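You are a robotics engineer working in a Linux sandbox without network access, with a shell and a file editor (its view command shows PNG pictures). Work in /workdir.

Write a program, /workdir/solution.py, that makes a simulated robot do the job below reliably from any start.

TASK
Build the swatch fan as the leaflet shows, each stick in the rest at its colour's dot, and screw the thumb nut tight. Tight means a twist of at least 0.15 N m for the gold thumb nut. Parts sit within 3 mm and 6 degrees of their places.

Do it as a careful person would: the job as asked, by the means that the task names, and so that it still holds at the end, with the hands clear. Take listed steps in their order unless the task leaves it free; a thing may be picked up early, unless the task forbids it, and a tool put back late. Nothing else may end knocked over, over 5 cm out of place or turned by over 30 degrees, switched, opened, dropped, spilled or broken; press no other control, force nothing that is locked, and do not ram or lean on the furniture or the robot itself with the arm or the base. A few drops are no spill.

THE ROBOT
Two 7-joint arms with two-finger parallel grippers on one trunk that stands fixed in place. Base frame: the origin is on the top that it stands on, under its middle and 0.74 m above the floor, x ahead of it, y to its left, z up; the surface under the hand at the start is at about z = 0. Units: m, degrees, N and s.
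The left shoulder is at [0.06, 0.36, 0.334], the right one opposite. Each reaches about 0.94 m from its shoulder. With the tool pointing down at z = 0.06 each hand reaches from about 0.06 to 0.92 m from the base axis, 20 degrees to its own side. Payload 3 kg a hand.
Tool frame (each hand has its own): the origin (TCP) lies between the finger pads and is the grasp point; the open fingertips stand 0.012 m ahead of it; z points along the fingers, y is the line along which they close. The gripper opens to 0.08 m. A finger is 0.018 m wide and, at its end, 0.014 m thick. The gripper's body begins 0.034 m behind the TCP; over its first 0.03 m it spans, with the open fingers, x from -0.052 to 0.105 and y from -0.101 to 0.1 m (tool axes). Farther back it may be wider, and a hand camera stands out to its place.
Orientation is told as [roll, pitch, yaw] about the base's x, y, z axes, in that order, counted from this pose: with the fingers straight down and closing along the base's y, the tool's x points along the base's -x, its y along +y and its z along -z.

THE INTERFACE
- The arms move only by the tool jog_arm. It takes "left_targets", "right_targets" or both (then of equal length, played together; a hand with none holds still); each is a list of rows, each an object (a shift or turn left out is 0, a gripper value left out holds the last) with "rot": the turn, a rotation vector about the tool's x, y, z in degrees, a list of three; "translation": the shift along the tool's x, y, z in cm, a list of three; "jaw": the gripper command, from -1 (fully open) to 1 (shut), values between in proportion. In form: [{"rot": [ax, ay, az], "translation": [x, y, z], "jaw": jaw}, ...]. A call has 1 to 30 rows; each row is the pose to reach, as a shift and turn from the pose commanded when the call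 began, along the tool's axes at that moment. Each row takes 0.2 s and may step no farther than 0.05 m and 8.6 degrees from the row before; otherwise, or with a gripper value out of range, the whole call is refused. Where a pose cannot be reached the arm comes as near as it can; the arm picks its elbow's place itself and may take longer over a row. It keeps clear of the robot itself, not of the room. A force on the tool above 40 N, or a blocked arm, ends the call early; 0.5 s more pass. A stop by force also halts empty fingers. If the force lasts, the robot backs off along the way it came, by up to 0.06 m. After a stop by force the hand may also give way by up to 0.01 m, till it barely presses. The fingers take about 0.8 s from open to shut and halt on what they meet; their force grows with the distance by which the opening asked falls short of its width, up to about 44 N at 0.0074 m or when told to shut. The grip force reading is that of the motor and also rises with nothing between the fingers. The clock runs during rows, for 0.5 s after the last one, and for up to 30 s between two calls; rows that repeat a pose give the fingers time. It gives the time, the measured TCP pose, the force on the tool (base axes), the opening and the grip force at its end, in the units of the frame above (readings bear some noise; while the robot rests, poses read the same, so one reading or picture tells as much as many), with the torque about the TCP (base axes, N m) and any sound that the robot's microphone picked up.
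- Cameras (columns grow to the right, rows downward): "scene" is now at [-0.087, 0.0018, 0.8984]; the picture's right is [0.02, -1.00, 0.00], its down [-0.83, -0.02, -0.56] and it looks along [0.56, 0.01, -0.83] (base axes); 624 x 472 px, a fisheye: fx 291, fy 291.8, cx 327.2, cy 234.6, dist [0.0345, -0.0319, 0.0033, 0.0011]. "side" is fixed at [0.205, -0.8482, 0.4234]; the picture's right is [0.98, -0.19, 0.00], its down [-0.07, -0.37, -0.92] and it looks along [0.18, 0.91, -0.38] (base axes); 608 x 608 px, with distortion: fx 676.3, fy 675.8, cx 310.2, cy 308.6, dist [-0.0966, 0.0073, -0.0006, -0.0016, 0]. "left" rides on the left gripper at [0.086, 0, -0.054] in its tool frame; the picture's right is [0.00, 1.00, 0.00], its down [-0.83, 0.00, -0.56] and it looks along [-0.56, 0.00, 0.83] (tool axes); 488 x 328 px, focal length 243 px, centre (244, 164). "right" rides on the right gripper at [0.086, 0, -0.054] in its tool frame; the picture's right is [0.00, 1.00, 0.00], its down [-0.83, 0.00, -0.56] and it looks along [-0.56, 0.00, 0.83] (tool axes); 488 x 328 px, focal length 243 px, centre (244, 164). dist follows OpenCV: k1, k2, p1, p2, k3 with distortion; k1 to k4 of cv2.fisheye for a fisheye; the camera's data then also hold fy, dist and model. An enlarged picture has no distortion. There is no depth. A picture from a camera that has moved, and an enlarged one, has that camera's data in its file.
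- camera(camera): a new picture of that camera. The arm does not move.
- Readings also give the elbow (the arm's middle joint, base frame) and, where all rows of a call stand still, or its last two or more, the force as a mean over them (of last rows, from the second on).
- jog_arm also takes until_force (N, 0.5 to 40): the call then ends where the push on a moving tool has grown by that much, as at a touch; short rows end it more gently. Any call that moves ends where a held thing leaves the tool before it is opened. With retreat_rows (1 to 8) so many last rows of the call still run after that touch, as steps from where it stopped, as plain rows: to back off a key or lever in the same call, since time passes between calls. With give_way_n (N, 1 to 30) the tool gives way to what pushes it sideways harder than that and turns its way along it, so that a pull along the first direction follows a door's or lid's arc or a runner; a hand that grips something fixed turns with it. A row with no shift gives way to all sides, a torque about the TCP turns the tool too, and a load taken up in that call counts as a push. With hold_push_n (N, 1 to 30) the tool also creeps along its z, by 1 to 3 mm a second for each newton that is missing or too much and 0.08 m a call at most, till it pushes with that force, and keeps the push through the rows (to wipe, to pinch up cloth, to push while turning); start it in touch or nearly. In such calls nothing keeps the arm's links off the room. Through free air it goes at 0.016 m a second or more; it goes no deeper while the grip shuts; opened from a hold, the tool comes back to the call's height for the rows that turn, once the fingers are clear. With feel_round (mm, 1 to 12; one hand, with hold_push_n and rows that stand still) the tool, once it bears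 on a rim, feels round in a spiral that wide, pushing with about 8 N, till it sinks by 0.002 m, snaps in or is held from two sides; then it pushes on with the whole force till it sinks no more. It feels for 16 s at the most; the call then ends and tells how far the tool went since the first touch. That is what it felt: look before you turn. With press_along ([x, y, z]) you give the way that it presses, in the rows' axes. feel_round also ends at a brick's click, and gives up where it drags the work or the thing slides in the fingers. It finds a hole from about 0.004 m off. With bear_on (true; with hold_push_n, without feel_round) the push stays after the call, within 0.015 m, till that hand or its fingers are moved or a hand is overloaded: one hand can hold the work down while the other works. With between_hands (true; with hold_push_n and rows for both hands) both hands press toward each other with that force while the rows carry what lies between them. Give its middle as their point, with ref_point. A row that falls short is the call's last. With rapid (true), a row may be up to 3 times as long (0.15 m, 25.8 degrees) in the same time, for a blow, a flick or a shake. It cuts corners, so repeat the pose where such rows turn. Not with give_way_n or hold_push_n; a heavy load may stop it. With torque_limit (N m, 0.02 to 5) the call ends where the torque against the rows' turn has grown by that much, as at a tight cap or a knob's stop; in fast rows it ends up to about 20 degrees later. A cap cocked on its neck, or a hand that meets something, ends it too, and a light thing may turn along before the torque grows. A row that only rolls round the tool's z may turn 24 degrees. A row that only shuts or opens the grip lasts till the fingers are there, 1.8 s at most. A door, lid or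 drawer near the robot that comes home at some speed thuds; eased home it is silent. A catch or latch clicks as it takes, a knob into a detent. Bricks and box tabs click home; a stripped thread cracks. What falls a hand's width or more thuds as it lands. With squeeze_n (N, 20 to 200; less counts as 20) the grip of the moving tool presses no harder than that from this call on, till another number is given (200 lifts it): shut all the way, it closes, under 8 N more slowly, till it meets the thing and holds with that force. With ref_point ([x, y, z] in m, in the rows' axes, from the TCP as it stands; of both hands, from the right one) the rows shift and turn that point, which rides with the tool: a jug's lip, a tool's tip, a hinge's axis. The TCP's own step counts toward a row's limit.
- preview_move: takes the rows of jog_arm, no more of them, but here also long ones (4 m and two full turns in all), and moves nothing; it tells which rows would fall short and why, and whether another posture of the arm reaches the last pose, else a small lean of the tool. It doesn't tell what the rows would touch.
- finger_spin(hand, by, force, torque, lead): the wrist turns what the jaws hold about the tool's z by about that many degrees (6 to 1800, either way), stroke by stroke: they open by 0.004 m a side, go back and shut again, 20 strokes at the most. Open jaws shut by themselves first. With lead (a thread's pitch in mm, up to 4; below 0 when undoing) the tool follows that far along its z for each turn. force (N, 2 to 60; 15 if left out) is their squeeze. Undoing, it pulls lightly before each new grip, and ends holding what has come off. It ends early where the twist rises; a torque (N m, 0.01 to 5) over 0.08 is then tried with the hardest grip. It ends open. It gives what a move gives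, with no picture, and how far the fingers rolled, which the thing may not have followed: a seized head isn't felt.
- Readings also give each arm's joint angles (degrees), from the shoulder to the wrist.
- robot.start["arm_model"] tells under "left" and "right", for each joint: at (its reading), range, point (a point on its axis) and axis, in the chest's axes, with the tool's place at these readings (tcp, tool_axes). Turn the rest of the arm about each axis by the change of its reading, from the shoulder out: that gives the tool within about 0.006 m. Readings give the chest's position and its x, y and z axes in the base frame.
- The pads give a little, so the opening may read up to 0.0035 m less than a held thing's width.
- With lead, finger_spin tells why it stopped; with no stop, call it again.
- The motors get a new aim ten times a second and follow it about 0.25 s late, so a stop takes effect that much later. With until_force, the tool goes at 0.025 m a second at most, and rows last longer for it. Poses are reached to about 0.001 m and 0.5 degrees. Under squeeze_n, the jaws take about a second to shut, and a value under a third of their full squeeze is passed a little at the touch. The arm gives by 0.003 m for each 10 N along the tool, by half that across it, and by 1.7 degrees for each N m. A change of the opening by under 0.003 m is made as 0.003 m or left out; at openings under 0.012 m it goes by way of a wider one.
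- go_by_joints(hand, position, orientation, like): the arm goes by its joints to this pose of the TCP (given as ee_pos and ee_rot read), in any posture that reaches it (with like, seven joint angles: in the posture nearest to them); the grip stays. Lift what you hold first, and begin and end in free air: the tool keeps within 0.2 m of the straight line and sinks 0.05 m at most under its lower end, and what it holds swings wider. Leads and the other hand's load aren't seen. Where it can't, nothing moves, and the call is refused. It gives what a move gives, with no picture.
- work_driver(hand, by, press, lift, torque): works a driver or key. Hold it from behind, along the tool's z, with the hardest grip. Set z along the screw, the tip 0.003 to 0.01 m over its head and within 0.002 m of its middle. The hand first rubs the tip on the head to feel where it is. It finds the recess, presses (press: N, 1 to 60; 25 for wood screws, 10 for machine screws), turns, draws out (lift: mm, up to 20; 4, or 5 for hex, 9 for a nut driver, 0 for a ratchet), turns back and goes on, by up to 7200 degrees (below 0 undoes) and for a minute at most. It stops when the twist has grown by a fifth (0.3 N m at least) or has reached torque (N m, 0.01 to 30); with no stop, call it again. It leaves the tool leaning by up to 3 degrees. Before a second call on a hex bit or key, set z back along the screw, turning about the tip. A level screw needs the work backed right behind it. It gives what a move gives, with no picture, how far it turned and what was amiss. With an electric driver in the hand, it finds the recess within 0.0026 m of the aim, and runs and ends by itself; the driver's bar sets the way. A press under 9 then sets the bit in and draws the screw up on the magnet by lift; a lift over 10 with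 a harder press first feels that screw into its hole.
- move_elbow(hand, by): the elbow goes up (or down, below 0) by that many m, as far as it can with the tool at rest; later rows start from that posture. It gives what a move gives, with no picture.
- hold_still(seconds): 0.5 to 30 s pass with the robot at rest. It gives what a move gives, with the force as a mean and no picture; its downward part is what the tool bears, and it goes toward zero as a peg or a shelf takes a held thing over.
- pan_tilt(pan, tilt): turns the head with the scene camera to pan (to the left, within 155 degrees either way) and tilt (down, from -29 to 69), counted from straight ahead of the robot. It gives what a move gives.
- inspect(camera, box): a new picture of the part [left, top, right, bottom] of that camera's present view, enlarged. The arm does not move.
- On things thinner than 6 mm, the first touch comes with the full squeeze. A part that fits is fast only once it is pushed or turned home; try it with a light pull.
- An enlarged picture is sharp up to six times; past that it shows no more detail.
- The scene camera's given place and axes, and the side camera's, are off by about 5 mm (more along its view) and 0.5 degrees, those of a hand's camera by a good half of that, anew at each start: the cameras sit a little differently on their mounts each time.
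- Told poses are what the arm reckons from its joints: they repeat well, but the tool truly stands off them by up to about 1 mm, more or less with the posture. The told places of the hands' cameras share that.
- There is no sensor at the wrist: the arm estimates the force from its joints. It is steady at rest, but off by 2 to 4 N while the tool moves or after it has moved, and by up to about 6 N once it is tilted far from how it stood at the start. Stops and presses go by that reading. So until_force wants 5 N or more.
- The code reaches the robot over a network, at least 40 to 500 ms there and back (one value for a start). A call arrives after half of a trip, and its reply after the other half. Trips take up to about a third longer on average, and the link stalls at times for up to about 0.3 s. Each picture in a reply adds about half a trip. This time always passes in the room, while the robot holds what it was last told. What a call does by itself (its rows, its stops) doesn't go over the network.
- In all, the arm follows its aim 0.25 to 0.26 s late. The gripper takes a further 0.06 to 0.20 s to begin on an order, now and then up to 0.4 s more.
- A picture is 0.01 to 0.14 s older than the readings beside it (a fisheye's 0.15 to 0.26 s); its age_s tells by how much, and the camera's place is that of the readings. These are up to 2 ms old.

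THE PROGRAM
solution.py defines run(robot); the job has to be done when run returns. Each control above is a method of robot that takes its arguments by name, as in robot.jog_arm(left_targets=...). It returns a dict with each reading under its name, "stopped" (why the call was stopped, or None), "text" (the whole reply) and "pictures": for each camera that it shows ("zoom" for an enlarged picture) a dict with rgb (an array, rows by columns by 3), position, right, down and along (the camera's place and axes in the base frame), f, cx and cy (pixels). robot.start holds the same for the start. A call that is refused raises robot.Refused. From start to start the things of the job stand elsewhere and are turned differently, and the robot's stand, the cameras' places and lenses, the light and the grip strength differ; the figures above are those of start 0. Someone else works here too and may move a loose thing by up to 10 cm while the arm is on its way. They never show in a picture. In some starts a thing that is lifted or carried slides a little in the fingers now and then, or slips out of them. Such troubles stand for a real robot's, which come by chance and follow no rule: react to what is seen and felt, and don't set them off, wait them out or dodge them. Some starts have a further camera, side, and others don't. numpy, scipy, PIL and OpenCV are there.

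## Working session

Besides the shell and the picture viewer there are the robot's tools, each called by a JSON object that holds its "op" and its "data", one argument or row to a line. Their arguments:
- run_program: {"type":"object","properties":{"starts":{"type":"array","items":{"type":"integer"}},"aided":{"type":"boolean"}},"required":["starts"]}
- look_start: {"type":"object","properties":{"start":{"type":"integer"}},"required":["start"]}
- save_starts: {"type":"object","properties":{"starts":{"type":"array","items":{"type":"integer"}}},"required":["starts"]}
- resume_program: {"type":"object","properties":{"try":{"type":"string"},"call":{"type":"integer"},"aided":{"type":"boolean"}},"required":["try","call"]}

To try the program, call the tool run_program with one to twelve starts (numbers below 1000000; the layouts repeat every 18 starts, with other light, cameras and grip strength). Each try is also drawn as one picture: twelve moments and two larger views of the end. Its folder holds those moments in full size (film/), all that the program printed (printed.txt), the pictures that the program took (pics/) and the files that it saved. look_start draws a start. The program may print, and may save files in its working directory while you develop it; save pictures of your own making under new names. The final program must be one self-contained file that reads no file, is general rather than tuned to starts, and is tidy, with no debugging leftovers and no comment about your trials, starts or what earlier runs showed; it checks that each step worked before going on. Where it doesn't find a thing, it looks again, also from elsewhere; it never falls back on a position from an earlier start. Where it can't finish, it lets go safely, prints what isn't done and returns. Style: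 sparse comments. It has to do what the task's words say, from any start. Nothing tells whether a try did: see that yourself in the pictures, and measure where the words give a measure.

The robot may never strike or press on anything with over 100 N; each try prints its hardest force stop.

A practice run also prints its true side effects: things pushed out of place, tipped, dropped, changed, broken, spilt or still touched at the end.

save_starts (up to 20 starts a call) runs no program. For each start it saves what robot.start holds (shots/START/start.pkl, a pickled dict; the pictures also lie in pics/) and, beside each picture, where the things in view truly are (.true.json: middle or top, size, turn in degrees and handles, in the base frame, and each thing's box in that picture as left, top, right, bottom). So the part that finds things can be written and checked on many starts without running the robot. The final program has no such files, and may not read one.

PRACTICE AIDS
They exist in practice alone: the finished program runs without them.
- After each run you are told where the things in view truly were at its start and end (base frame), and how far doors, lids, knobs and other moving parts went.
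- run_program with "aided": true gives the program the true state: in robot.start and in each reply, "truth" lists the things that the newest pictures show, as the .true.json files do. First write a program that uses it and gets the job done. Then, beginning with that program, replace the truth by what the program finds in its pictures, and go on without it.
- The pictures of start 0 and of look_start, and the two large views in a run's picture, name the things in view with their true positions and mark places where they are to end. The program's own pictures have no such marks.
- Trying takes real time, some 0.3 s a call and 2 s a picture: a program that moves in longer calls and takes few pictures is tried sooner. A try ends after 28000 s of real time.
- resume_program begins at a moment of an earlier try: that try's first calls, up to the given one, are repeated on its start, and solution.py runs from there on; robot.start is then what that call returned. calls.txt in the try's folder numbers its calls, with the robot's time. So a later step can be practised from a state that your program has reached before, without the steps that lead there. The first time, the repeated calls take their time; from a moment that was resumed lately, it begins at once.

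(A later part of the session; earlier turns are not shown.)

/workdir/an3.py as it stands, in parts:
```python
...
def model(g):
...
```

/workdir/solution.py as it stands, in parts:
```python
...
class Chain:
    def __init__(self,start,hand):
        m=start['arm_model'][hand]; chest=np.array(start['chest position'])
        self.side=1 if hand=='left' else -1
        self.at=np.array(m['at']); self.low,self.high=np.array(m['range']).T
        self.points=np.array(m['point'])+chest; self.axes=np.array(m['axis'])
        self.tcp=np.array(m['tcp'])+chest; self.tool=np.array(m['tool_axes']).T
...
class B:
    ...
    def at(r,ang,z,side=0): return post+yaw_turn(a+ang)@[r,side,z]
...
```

View /workdir/a.png

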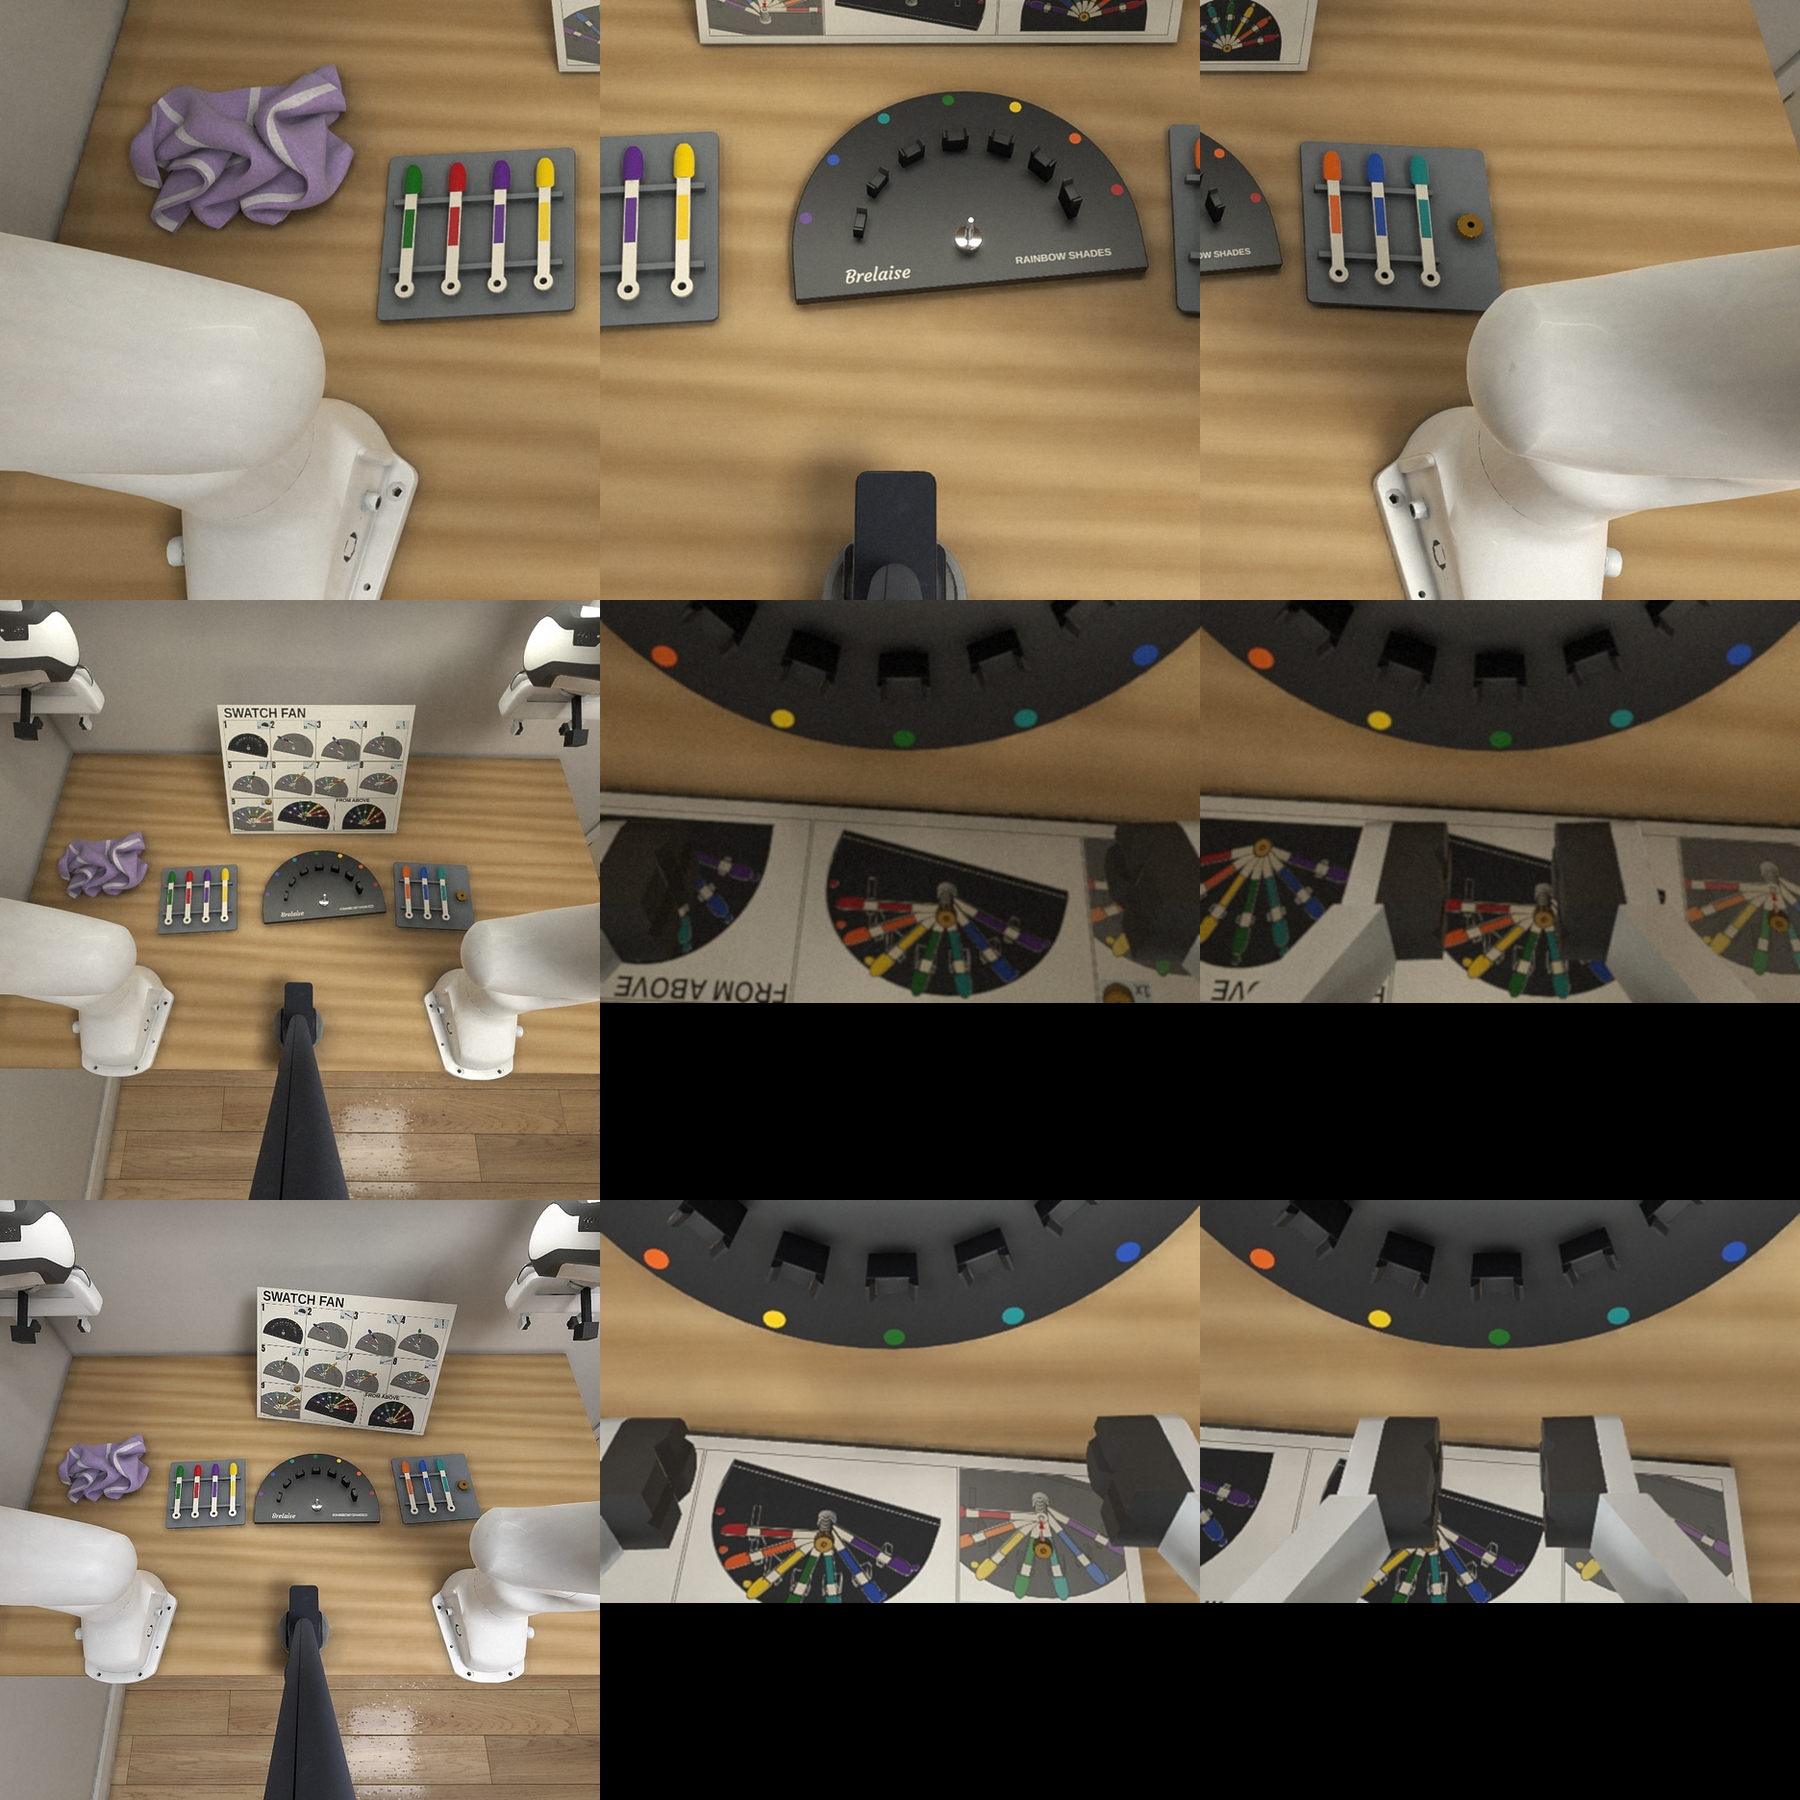

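```bash
cd /workdir
cat > p1_see.py <<'EOF'
"""Builds the swatch fan: seven sticks over the post into their rests, then the thumb nut.

Lengths are in mm and angles in degrees. Poses are 4x4 matrices in the base frame.
"""
import cv2
import numpy as np
from scipy.ndimage import gaussian_filter1d, map_coordinates
from scipy.optimize import least_squares
from scipy.spatial.transform import Rotation

# The leaflet's order, from the lowest rest to the highest, with each colour's hue.
HUES = {'purple': 270, 'blue': 226, 'teal': 180, 'green': 120, 'yellow': 50, 'orange': 17, 'red': 357}
ORDER = list(HUES)

# Stand: origin on the table under the post, x toward the middle dot.
PLATE_TOP, COLLAR_TOP, POST_TOP = 14.0, 24.0, 57.0
RIM, BACK, DOT_RING, REST_STEP = 140.9, 35.6, 133.0, 25.0
# Stick: origin in the middle of the eye on the top face, x toward the nail.
THICK, WIDTH = 3.0, 11.0
# Nut: origin in the middle of the top face.
NUT_HIGH, NUT_WIDE = 14.0, 25.0


class Trouble(Exception):
    """A step did not work."""


def pose(x=0.0, y=0.0, z=0.0, yaw=0.0, pitch=0.0, roll=0.0):
    out = np.eye(4)
    out[:3, :3] = Rotation.from_euler('xyz', [roll, pitch, yaw], degrees=True).as_matrix()
    out[:3, 3] = x, y, z
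    return out


def parts_of(T):
    """The arguments of pose() that give T."""
    return np.r_[T[:3, 3], Rotation.from_matrix(T[:3, :3]).as_euler('xyz', degrees=True)[::-1]]


def inv(T):
    return np.linalg.inv(T)


def carry(T, points):
    return np.asarray(points, float) @ T[:3, :3].T + T[:3, 3]


def at_height(T, z):
    out = T.copy()
    out[2, 3] = z
    return out


def apart(A, B):
    """Distance and angle between two poses."""
    D = inv(A) @ B
    return np.linalg.norm(D[:3, 3]), np.degrees(Rotation.from_matrix(D[:3, :3]).magnitude())


def wrap(angle):
    return (angle + 180) % 360 - 180


def rest_angle(index):
    return REST_STEP * (3 - index)


def seat(index):
    """The pose of a stick in its rest, relative to the stand."""
    return pose(z=COLLAR_TOP + THICK * (index + 1), yaw=rest_angle(index))


# ---------------------------------------------------------------- pictures

RED, WHITE, CHROMA = range(3)


class View:
    """A pinhole picture and the pose of its camera."""

    def __init__(self, picture, correction=np.eye(4), free_below=None):
        axes = np.array([picture['right'], picture['down'], picture['along']]).T
        self.told = np.eye(4)
        self.told[:3, :3] = Rotation.from_matrix(axes).as_matrix()
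        self.told[:3, 3] = 1000 * np.asarray(picture['position'])
        self.camera = self.told @ correction
        self.f = picture['f']
        self.middle = np.array([picture['cx'], picture['cy']]) - 0.5
        self.rgb = np.asarray(picture['rgb'], np.float32)
        low, high = self.rgb.min(2), self.rgb.max(2)
        self.planes = np.array([self.rgb[..., 0], low, high - low])
        self.size = np.array(self.rgb.shape[1::-1])
        self.last_row = self.size[1] if free_below is None else self.middle[1] + self.f * free_below

    def project(self, points, camera=None):
        local = carry(inv(self.camera if camera is None else camera), points)
        return self.middle + self.f * local[..., :2] / np.maximum(local[..., 2:], 1.0)

    def shows(self, pixels, margin=2):
        return ((pixels > margin) & (pixels < self.size - 1 - margin)).all(-1)

    def colours(self, points):
        pixels = self.project(points)
        return np.stack([map_coordinates(self.rgb[..., c], pixels[:, ::-1].T, order=1) for c in range(3)], 1)

    def plan(self, low, high, z, step):
        """The plane at height z as seen from above: its points, their colours, and which are in view."""
        x, y = np.meshgrid(np.arange(low[0], high[0], step), np.arange(low[1], high[1], step), indexing='ij')
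        points = np.dstack([x, y, np.full_like(x, z)])
        pixels = self.project(points).astype(np.float32)
        blur = step * self.f / (self.camera[2, 3] - z) / 3
        rgb = cv2.GaussianBlur(self.rgb, (0, 0), max(blur, 0.3))
        rgb = cv2.remap(rgb, pixels[..., 0], pixels[..., 1], cv2.INTER_LINEAR, borderMode=cv2.BORDER_REPLICATE)
        return points, rgb, self.shows(pixels) & (pixels[..., 1] < self.last_row)


# ---------------------------------------------------------------- edge models

def edges(points, normals, z, plane, sign, wall=0.0):
    """Rows of x, y, z, outward normal, picture plane, sign of its change outward, height of the wall below."""
    points = np.asarray(points, float)
    normals = np.broadcast_to(np.asarray(normals, float), points.shape)
    one = np.ones(len(points))
    return np.c_[points, z * one, normals, plane * one, sign * one, wall * one]


def arc(radius, angles, *rest, middle=(0, 0), inward=False):
    out = np.c_[np.cos(np.radians(angles)), np.sin(np.radians(angles))]
    return edges(np.add(middle, radius * out), -out if inward else out, *rest)


def line(start, end, count, normal, *rest):
    return edges(np.linspace(start, end, count), normal, *rest)


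def dot_edges(first=0):
    rings = [arc(5.0, np.arange(0, 360, 30), PLATE_TOP + 0.1, CHROMA, -1,
                 middle=carry(pose(yaw=rest_angle(i)), [DOT_RING, 0, 0])[:2]) for i in range(first, 7)]
    return np.vstack(rings + [np.zeros((0, 8))])


OUTLINE = np.vstack(
    [arc(RIM, np.arange(-88, 89, 2), PLATE_TOP, RED, 1, PLATE_TOP),
     line((-BACK, -132), (-BACK, 132), 45, (-1, 0), PLATE_TOP, RED, 1, PLATE_TOP)]
    + [line((-30, s * RIM), (0, s * RIM), 7, (0, s), PLATE_TOP, RED, 1, PLATE_TOP) for s in (1, -1)])

STICK = np.vstack(
    [arc(8.5, np.arange(48, 313, 11), 0, WHITE, -1, THICK),
     arc(3.5, np.arange(0, 360, 18), 0, WHITE, -1, THICK, inward=True),
     line((40, -3), (40, 3), 7, (-1, 0), 0, WHITE, 1),
     line((80, -3), (80, 3), 5, (1, 0), 0, WHITE, 1)]
    + [line((a, s * 5.5), (b, s * 5.5), n, (0, s), 0, WHITE, -1, THICK)
       for s in (1, -1) for a, b, n in ((10, 37, 12), (83, 92, 4))]
    + [line((43, s * 4.5), (77, s * 4.5), 8, (0, s), 0, WHITE, 1) for s in (1, -1)])

NUT = np.vstack(
    [arc(3.2, np.arange(0, 360, 15), 0, CHROMA, -1, inward=True),
     arc(12.2, np.arange(0, 360, 8), 0, CHROMA, -1, NUT_HIGH)])


class Trace:
    """The picture's edges near those of a model at a guessed pose."""

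    def __init__(self, view, model, T, reach):
        points = model[:, :3].copy()
        normals = np.c_[model[:, 3:5], np.zeros(len(model))]
        sight = carry(inv(T), view.camera[:3, 3]) - points
        walled = (sight * normals).sum(1) / np.abs(sight[:, 2]) * model[:, 7]
        points[walled > 0, 2] -= model[walled > 0, 7]
        pixels = view.project(carry(T, points))
        along = view.project(carry(T, points + np.cross(normals, [0, 0, 0.1]))) - pixels
        across = along[:, ::-1] * [1, -1] / (np.linalg.norm(along, axis=1, keepdims=True) + 1e-9)
        scale = 10 * ((view.project(carry(T, points + 0.1 * normals)) - pixels) * across).sum(1)
        across *= np.sign(scale)[:, None]
        span = np.clip(reach * np.abs(scale), 2, 40)
        steps = np.arange(-span.max() - 2, span.max() + 2, 0.5)
        samples = pixels[:, None] + across[:, None] * steps[:, None]
        planes = np.broadcast_to(model[:, 5:6], samples.shape[:2])
        profile = map_coordinates(view.planes, [planes, samples[..., 1], samples[..., 0]], order=1, mode='nearest')
        slope = 2 * gaussian_filter1d(profile, 1.8, axis=1, order=1) * model[:, 6:7]
        liking = slope * np.maximum(1 - 0.4 * (steps / span[:, None]) ** 2, 0) * (np.abs(steps) <= span[:, None])
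        rows, best = np.arange(len(model)), liking.argmax(1).clip(1, len(steps) - 2)
        before, peak, after = (slope[rows, best + k] for k in (-1, 0, 1))
        shift = steps[best] + np.clip(0.25 * (before - after) / np.minimum(before - 2 * peak + after, -1e-6), -0.5, 0.5)
        self.view, self.points, self.across, self.scale = view, points, across, np.abs(scale)
        self.found = pixels + across * shift[:, None]
        self.in_view = view.shows(pixels)
        self.used = self.in_view & (peak > 2.0) & (np.abs(shift) < span)
        self.weight = np.where(walled > 0.25, 0.25, 1.0)

    def misses(self, T, camera=None):
        return ((self.view.project(carry(T, self.points), camera) - self.found) * self.across).sum(1)

    def residuals(self, T, camera=None):
        return (self.misses(T, camera) * self.weight)[self.used]

    def matched(self, T, slack):
        return self.used & (np.abs(self.misses(T)) < np.maximum(0.8, slack * self.scale) / self.weight ** 0.5)


def soften(residuals, scale):
    """Residuals whose squares grow only slowly beyond scale."""
    return np.sign(residuals) * scale * np.sqrt(np.log1p((residuals / scale) ** 2))


def fit(view, model, guess, spread, reaches):
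    """Moves a model onto the picture's edges. spread is the guess's doubt in the terms of pose()."""
    free = np.flatnonzero(spread)
    doubt = np.asarray(spread, float)[free]

    def moved(values):
        change = np.zeros(6)
        change[free] = values * doubt
        return guess @ pose(*change)

    values = np.zeros(len(free))
    for reach in reaches:
        trace = Trace(view, model, moved(values), reach)
        scale = max(0.4, 0.2 * reach * np.median(trace.scale))
        values = least_squares(lambda v: np.r_[soften(trace.residuals(moved(v)), scale) / scale, v],
                               values, method='lm', max_nfev=60).x
    return moved(values), trace


# ---------------------------------------------------------------- finding things

def peaks(scores, places, least, gap, count):
    """Indices of the best scores whose places lie apart."""
    chosen = []
    for i in np.argsort(-scores)[:2000]:
        if scores[i] < least or len(chosen) == count:
            break
        if all(np.linalg.norm(places[i] - places[j]) > gap for j in chosen):
            chosen.append(i)
    return chosen


def track_stand(view, guess, first_dot, spread=(8, 8, 0, 3, 0, 0), reaches=(8, 4, 2, 1.5)):
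    """The stand's pose near a guess, or None. Dots before first_dot are covered by sticks."""
    T, trace = fit(view, np.vstack([OUTLINE, dot_edges(first_dot)]), guess, spread, reaches)
    good, seen = trace.matched(T, 1.2), trace.in_view
    rim = np.arange(len(good)) < 89
    if good[rim].sum() < max(20, 0.45 * seen[rim].sum()) or good[~rim].sum() < max(8, 0.35 * seen[~rim].sum()):
        return None
    return T


def find_stand(view, first_dot, low=(-50, -480), high=(620, 480), step=4.0):
    points, rgb, seen = view.plan(low, high, PLATE_TOP, step)
    slope = np.array(np.gradient(np.log(rgb[..., 0] + 10)))
    slope *= cv2.erode(seen.astype(np.uint8), np.ones((5, 5))) / np.maximum(np.hypot(*slope), 0.2)
    half = int(150 / step) + 1
    scores, yaws = np.zeros(seen.shape), np.zeros(seen.shape)
    for yaw in range(0, 360, 4):
        turn = pose(yaw=yaw)[:2, :2]
        cells = tuple(np.rint(OUTLINE[:, :2] @ turn.T / step + half).astype(int).T)
        score = 0
        for axis in (0, 1):
            kernel = np.zeros((2 * half + 1, 2 * half + 1))
            np.add.at(kernel, cells, OUTLINE[:, 3:5] @ turn[axis] / len(OUTLINE))
            score = score + cv2.filter2D(slope[axis], -1, kernel, borderType=cv2.BORDER_CONSTANT)
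        yaws[score > scores] = yaw
        scores = np.maximum(scores, score)
    places = points.reshape(-1, 3)[:, :2]
    for i in peaks(scores.ravel(), places, 0.3, 30, 2):
        T = track_stand(view, pose(*places[i], 0, yaws.flat[i]), first_dot, (8, 8, 8, 4, 0.3, 0.3))
        if T is not None:
            return T
    return None


def stick_colour(view, T):
    """The name of the colour on a stick's label, judged against its white shaft."""
    label = np.median(view.colours(carry(T, [[x, 0, 0] for x in range(46, 76, 3)])), 0)
    white = np.median(view.colours(carry(T, [[x, 0, 0] for x in (26, 30, 34, 85, 88, 91)])), 0) + 1
    balanced = label / np.sqrt(white / white.max() / [1.0, 0.96, 0.9])
    hue, saturation, _ = cv2.cvtColor(balanced.astype(np.float32)[None, None], cv2.COLOR_RGB2HSV)[0, 0]
    name = min(HUES, key=lambda n: abs(wrap(hue - HUES[n])))
    return name if saturation > 0.25 else None


def track_stick(view, guess, spread, reaches, model=STICK, least=0.6):
    T, trace = fit(view, model, guess, spread, reaches)
    good = trace.matched(T, 0.5)
    ends = np.abs(model[:, 4]) < 0.5
    if good.sum() < least * max(trace.in_view.sum(), 0.7 * len(model)) or good[ends].sum() < 4:
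        return None
    return T


def find_sticks(view, low, high, z, step=1.5):
    """Rough poses of the sticks in view by colour, from their pattern of white and coloured parts."""
    points, rgb, seen = view.plan(low, high, z, step)
    white = rgb.min(2)
    around = cv2.medianBlur(white.clip(0, 255).astype(np.uint8), 25)
    cells = np.argwhere(seen & (white > 1.2 * around + 8) & (white > 0.55 * rgb.max(2)))
    cells = cells[(cells.sum(1) % 2 == 0)]
    level = np.log(white + 12)
    tint = 1 - white / (rgb.max(2) + 1)
    groups = {'shaft': [(x, 0) for x in (11, 17, 23, 29, 35)] + [(0, 6), (0, -6)], 'gap': [(85, 0), (91, 0)],
              'label': [(x, y) for x in (45, 60, 75) for y in (2, -2)], 'nail': [(103, 3), (103, -3), (114, 0)],
              'left': [(x, 10) for x in (15, 33, 88)], 'right': [(x, -10) for x in (15, 33, 88)]}
    scores, yaws = np.zeros(len(cells)), np.zeros(len(cells))
    for yaw in range(0, 360, 3):
        turn = pose(yaw=yaw)[:2, :2]

        def mean(image, name):
            offsets = np.rint((np.array(groups[name]) - [35, 0]) @ turn.T / step).astype(int)
            index = (cells[:, None] + offsets).clip(0, np.array(seen.shape) - 1)
            return image[index[..., 0], index[..., 1]].mean(1)

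        shaft, gap, label = mean(level, 'shaft'), mean(level, 'gap'), mean(level, 'label')
        score = np.min([shaft - label, gap - label, gap - mean(level, 'nail'),
                        1.5 * ((shaft + gap) / 2 - np.maximum(mean(level, 'left'), mean(level, 'right'))),
                        2.5 * (mean(tint, 'label') - mean(tint, 'shaft'))], 0)
        yaws[score > scores] = yaw
        scores = np.maximum(scores, score)
    places = points[cells[:, 0], cells[:, 1]]
    found = {}
    for i in peaks(scores, places, 0.3, 12, 14):
        guess = pose(*places[i], yaws[i]) @ pose(-35)
        T = track_stick(view, guess, (5, 3, 12, 3, 5, 0), (6, 3, 2, 1), least=0.5)
        colour = None if T is None else stick_colour(view, T)
        if colour:
            found.setdefault(colour, T)
    return found


def track_nut(view, guess, spread, reaches):
    T, trace = fit(view, NUT, guess, spread, reaches)
    good = trace.matched(T, 0.6)
    return T if good[:24].sum() >= 12 and good[24:].sum() >= 12 else None


def find_nut(view, low, high, z, step=1.0):
    """The nut's rough pose, from its gold face round a dark hole."""
    points, rgb, seen = view.plan(low, high, z, step)
    hue, tint, value = cv2.cvtColor(rgb, cv2.COLOR_RGB2HSV).transpose(2, 0, 1)
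    cells = np.argwhere(seen & (value < 0.8 * cv2.medianBlur(value.clip(0, 255).astype(np.uint8), 15)))
    if not len(cells):
        return None

    def ring(image, radius):
        angles = np.arange(12) * np.pi / 6
        offsets = np.rint(radius / step * np.c_[np.cos(angles), np.sin(angles)]).astype(int)
        index = (cells[:, None] + offsets).clip(0, np.array(seen.shape) - 1)
        return image[index[..., 0], index[..., 1]]

    gold = tint * (np.abs(hue - 39) < 13)
    face = np.sort(np.c_[ring(gold, 6), ring(gold, 9)], 1)[:, 3]
    hole = np.log((ring(value, 6).min(1) + 8) / (ring(value, 1).mean(1) + 8))
    scores = np.min([2 * (face - 0.35), hole, 2 * (face - np.median(ring(gold, 19), 1))], 0)
    places = points[cells[:, 0], cells[:, 1]]
    best = peaks(scores, places, 0.2, 10, 1)
    return pose(*places[best[0]]) if best else None


def find_post_tip(view, guess, step=0.1):
    """The middle of the post's flat, chamfered tip near a guess, and how clearly it stands out."""
    points, rgb, _ = view.plan(guess[:2] - 6, guess[:2] + 6, guess[2], step)
    down, across = np.gradient(cv2.GaussianBlur(np.log(rgb + 20), (0, 0), 1.2), axis=(0, 1))
    score = 0
    for angle in np.radians(np.arange(0, 360, 7.5)):
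        c, s = np.cos(angle), np.sin(angle)
        radial = np.linalg.norm(c * down + s * across, axis=2)
        radial = radial / (radial + 0.02)
        for radius, weight in ((2.0, 1.0), (1.4, -0.5), (0.9, -0.5)):
            score = score + weight / 48 * np.roll(radial, (-round(radius * c / step), -round(radius * s / step)), (0, 1))
    score[np.linalg.norm(points - guess, axis=2) > 2.5] = -1
    best = np.unravel_index(score.argmax(), score.shape)
    return points[best], score[best]
EOF
cat > t1.py <<'EOF'
from p1_see import *
import pickle,glob,time
np.set_printoptions(precision=1,suppress=True,linewidth=150)
for f in sorted(glob.glob('runs/006_*/log.pkl')):
    L=pickle.load(open(f,'rb'));tr=L[-1];print(f,tr['post']*1000,tr['a'])
    for e in L:
        if e['tag']=='scenez':
            v=View(e['pic']);t=time.time()
            S=find_stand(v,0);t1=time.time()
            K=find_sticks(v,(90,-600),(520,600),20);t2=time.time();N=find_nut(v,(90,-600),(480,600),22)
            print(' stand',None if S is None else parts_of(S),'nut',None if N is None else parts_of(N)[:2]-np.array(tr['T']['gold thumb nut']['centre'][:2])*1000,round(t1-t,1),round(t2-t1,1),round(time.time()-t2,1))
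            for c,T in K.items():
                k=tr['T'][c+' display stick'];print('    ',c,carry(T,[60,0,0])-np.array(k['centre'])*1000,parts_of(T)[3:]-[k['yaw']+90,0,0])
EOF
python3 t1.py
```

```text
runs/006_start11/log.pkl [241.1 -49.7   0. ] 4.0
 stand None nut None 0.5 0.7 0.1
     red [ 4.7  1.1 -4.8] [-0.2 -1.5 -0. ]
     green [ 3.4  0.3 -1.5] [-0.1 -1.   0. ]
     yellow [ 3.9 -0.1 -2.2] [ 0.  -0.8 -0. ]
     purple [ 3.9 -0.1 -1.5] [ 0.  -0.8  0. ]
 stand [240.5 -49.6   6.3  28.4   0.2  -0.4] nut None 0.4 0.5 0.1
     yellow [ 4.7  0.2 -3.7] [ 0.  -1.2  0. ]
     purple [ 4.7  0.3 -3.3] [-0.  -1.1  0. ]
 stand None nut [ 2. -1.] 0.5 0.5 0.1
     teal [ 5.4 -2.9 -2.2] [ 0.1 -1.   0. ]
     orange [ 6.5 -3.1 -4.8] [ 0.2 -1.6 -0. ]
     blue [ 6.4 -3.4 -4.5] [ 0.1 -1.2  0. ]
 stand None nut [ 1. -1.] 0.5 0.9 0.1
     red [ 0.4 -1.7  3.6] [0.3 0.5 0. ]
     green [ 1.5 -1.1  1.6] [0.3 0.2 0. ]
     blue [ 3.4 -2.1  0.6] [-0.4  0.2 -0. ]
     teal [ 3.8 -2.4  0. ] [-0.2 -0.1 -0. ]
     purple [ 0.8 -1.8  4.2] [0.5 0.9 0. ]
     orange [ 4.1 -2.4 -0.9] [-0.2 -0.1 -0. ]
     yellow [ 2.1 -0.9  0.4] [ 0.3  0.4 -0. ]
runs/006_start13/log.pkl [273. -30.   0.] 0.0
 stand [ 367.3  175.3  -13.5 -176.9   -0.2    0.1] nut None 0.5 0.8 0.1
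     green [-1.4 -5.2 -2.4] [-0.5 -0.3  0. ]
     red [-1.1 -5.3 -2.8] [-0.4 -0.2 -0. ]
     yellow [ 0.5 -5.2 -5.1] [-0.4 -0.7  0. ]
     purple [-0.6 -5.3 -3.3] [-0.5 -0.5  0. ]
 stand [266.8 -36.8   8.6   0.3   0.9  -0.3] nut None 0.4 0.5 0.1
     purple [-0.3 -5.2 -4. ] [-0.4 -0.5  0. ]
     yellow [ 1.1 -5.  -6.4] [-0.4 -0.9 -0. ]
 stand None nut [-1. -8.] 0.5 0.6 0.1
     teal [ 0.6 -8.5  0.1] [ 0.8 -0.4 -0. ]
     blue [ 1.9 -9.5 -3.4] [ 1. -1.  0.]
     orange [ 1.9 -9.3 -4.1] [ 1. -1. -0.]
 stand [265.5 -37.4   9.4   0.5   0.6  -0.1] nut [-3. -9.] 0.4 0.9 0.1
     red [-3.  -6.5  0.5] [-0.2  0.7  0. ]
     green [-2.1 -5.8 -1.9] [-0.5  0.1 -0. ]
     teal [-1.  -8.1  2. ] [0.4 0.6 0. ]
     blue [ 1.1 -9.7 -2.9] [0.6 0.1 0. ]
     purple [-2.7 -6.3  0.1] [-0.  1.  0.]
     orange [-1.1 -8.1  1.3] [0.5 0.3 0. ]
     yellow [-1.7 -5.7 -1.4] [0.3 0.6 0. ]
runs/006_start4/log.pkl [281.3 -55.5   0. ] 6.0
 stand None nut None 0.5 0.8 0.1
     red [ 7.   2.3 -7.7] [-0.5  0.6  0. ]
     green [ 6.4  1.6 -5.4] [-0.4  1.   0. ]
     yellow [ 5.6  2.2 -7.1] [-0.4  0.9  0. ]
     purple [ 6.7  2.5 -8.3] [-0.4  0.7 -0. ]
 stand [282.6 -52.9  -6.3   5.7   0.8  -0.1] nut None 0.4 0.5 0.1
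     yellow [ 6.8  2.7 -9.5] [-0.5  0.5  0. ]
     purple [ 7.1  2.6 -9. ] [-0.4  0.6  0. ]
 stand None nut [-6.  8.] 0.5 0.6 0.1
     teal [ 0.   3.5 -8. ] [-1.2  1.5  0. ]
     orange [ 0.5  3.  -7.7] [-1.1  1.3 -0. ]
     blue [ 0.6  3.  -8.5] [-1.1  1.4  0. ]
 stand [280.4 -53.1  -3.9   5.7   0.6  -0.1] nut [-7.  8.] 0.4 0.9 0.1
     red [ 4.3  0.6 -2.7] [-0.2  1.8 -0. ]
     green [ 6.   1.4 -5.7] [-0.2  1.5  0. ]
     blue [-1.1  3.4 -6.2] [-1.3  2.3  0. ]
     teal [-1.5  4.  -5.8] [-1.4  2.4 -0. ]
     orange [-3.3  4.6 -0.6] [-1.5  2.9  0. ]
     yellow [ 2.7  1.  -1.8] [-0.   2.6  0. ]
     purple [ 5.1  1.6 -6. ] [-0.2  1.9  0. ]
```

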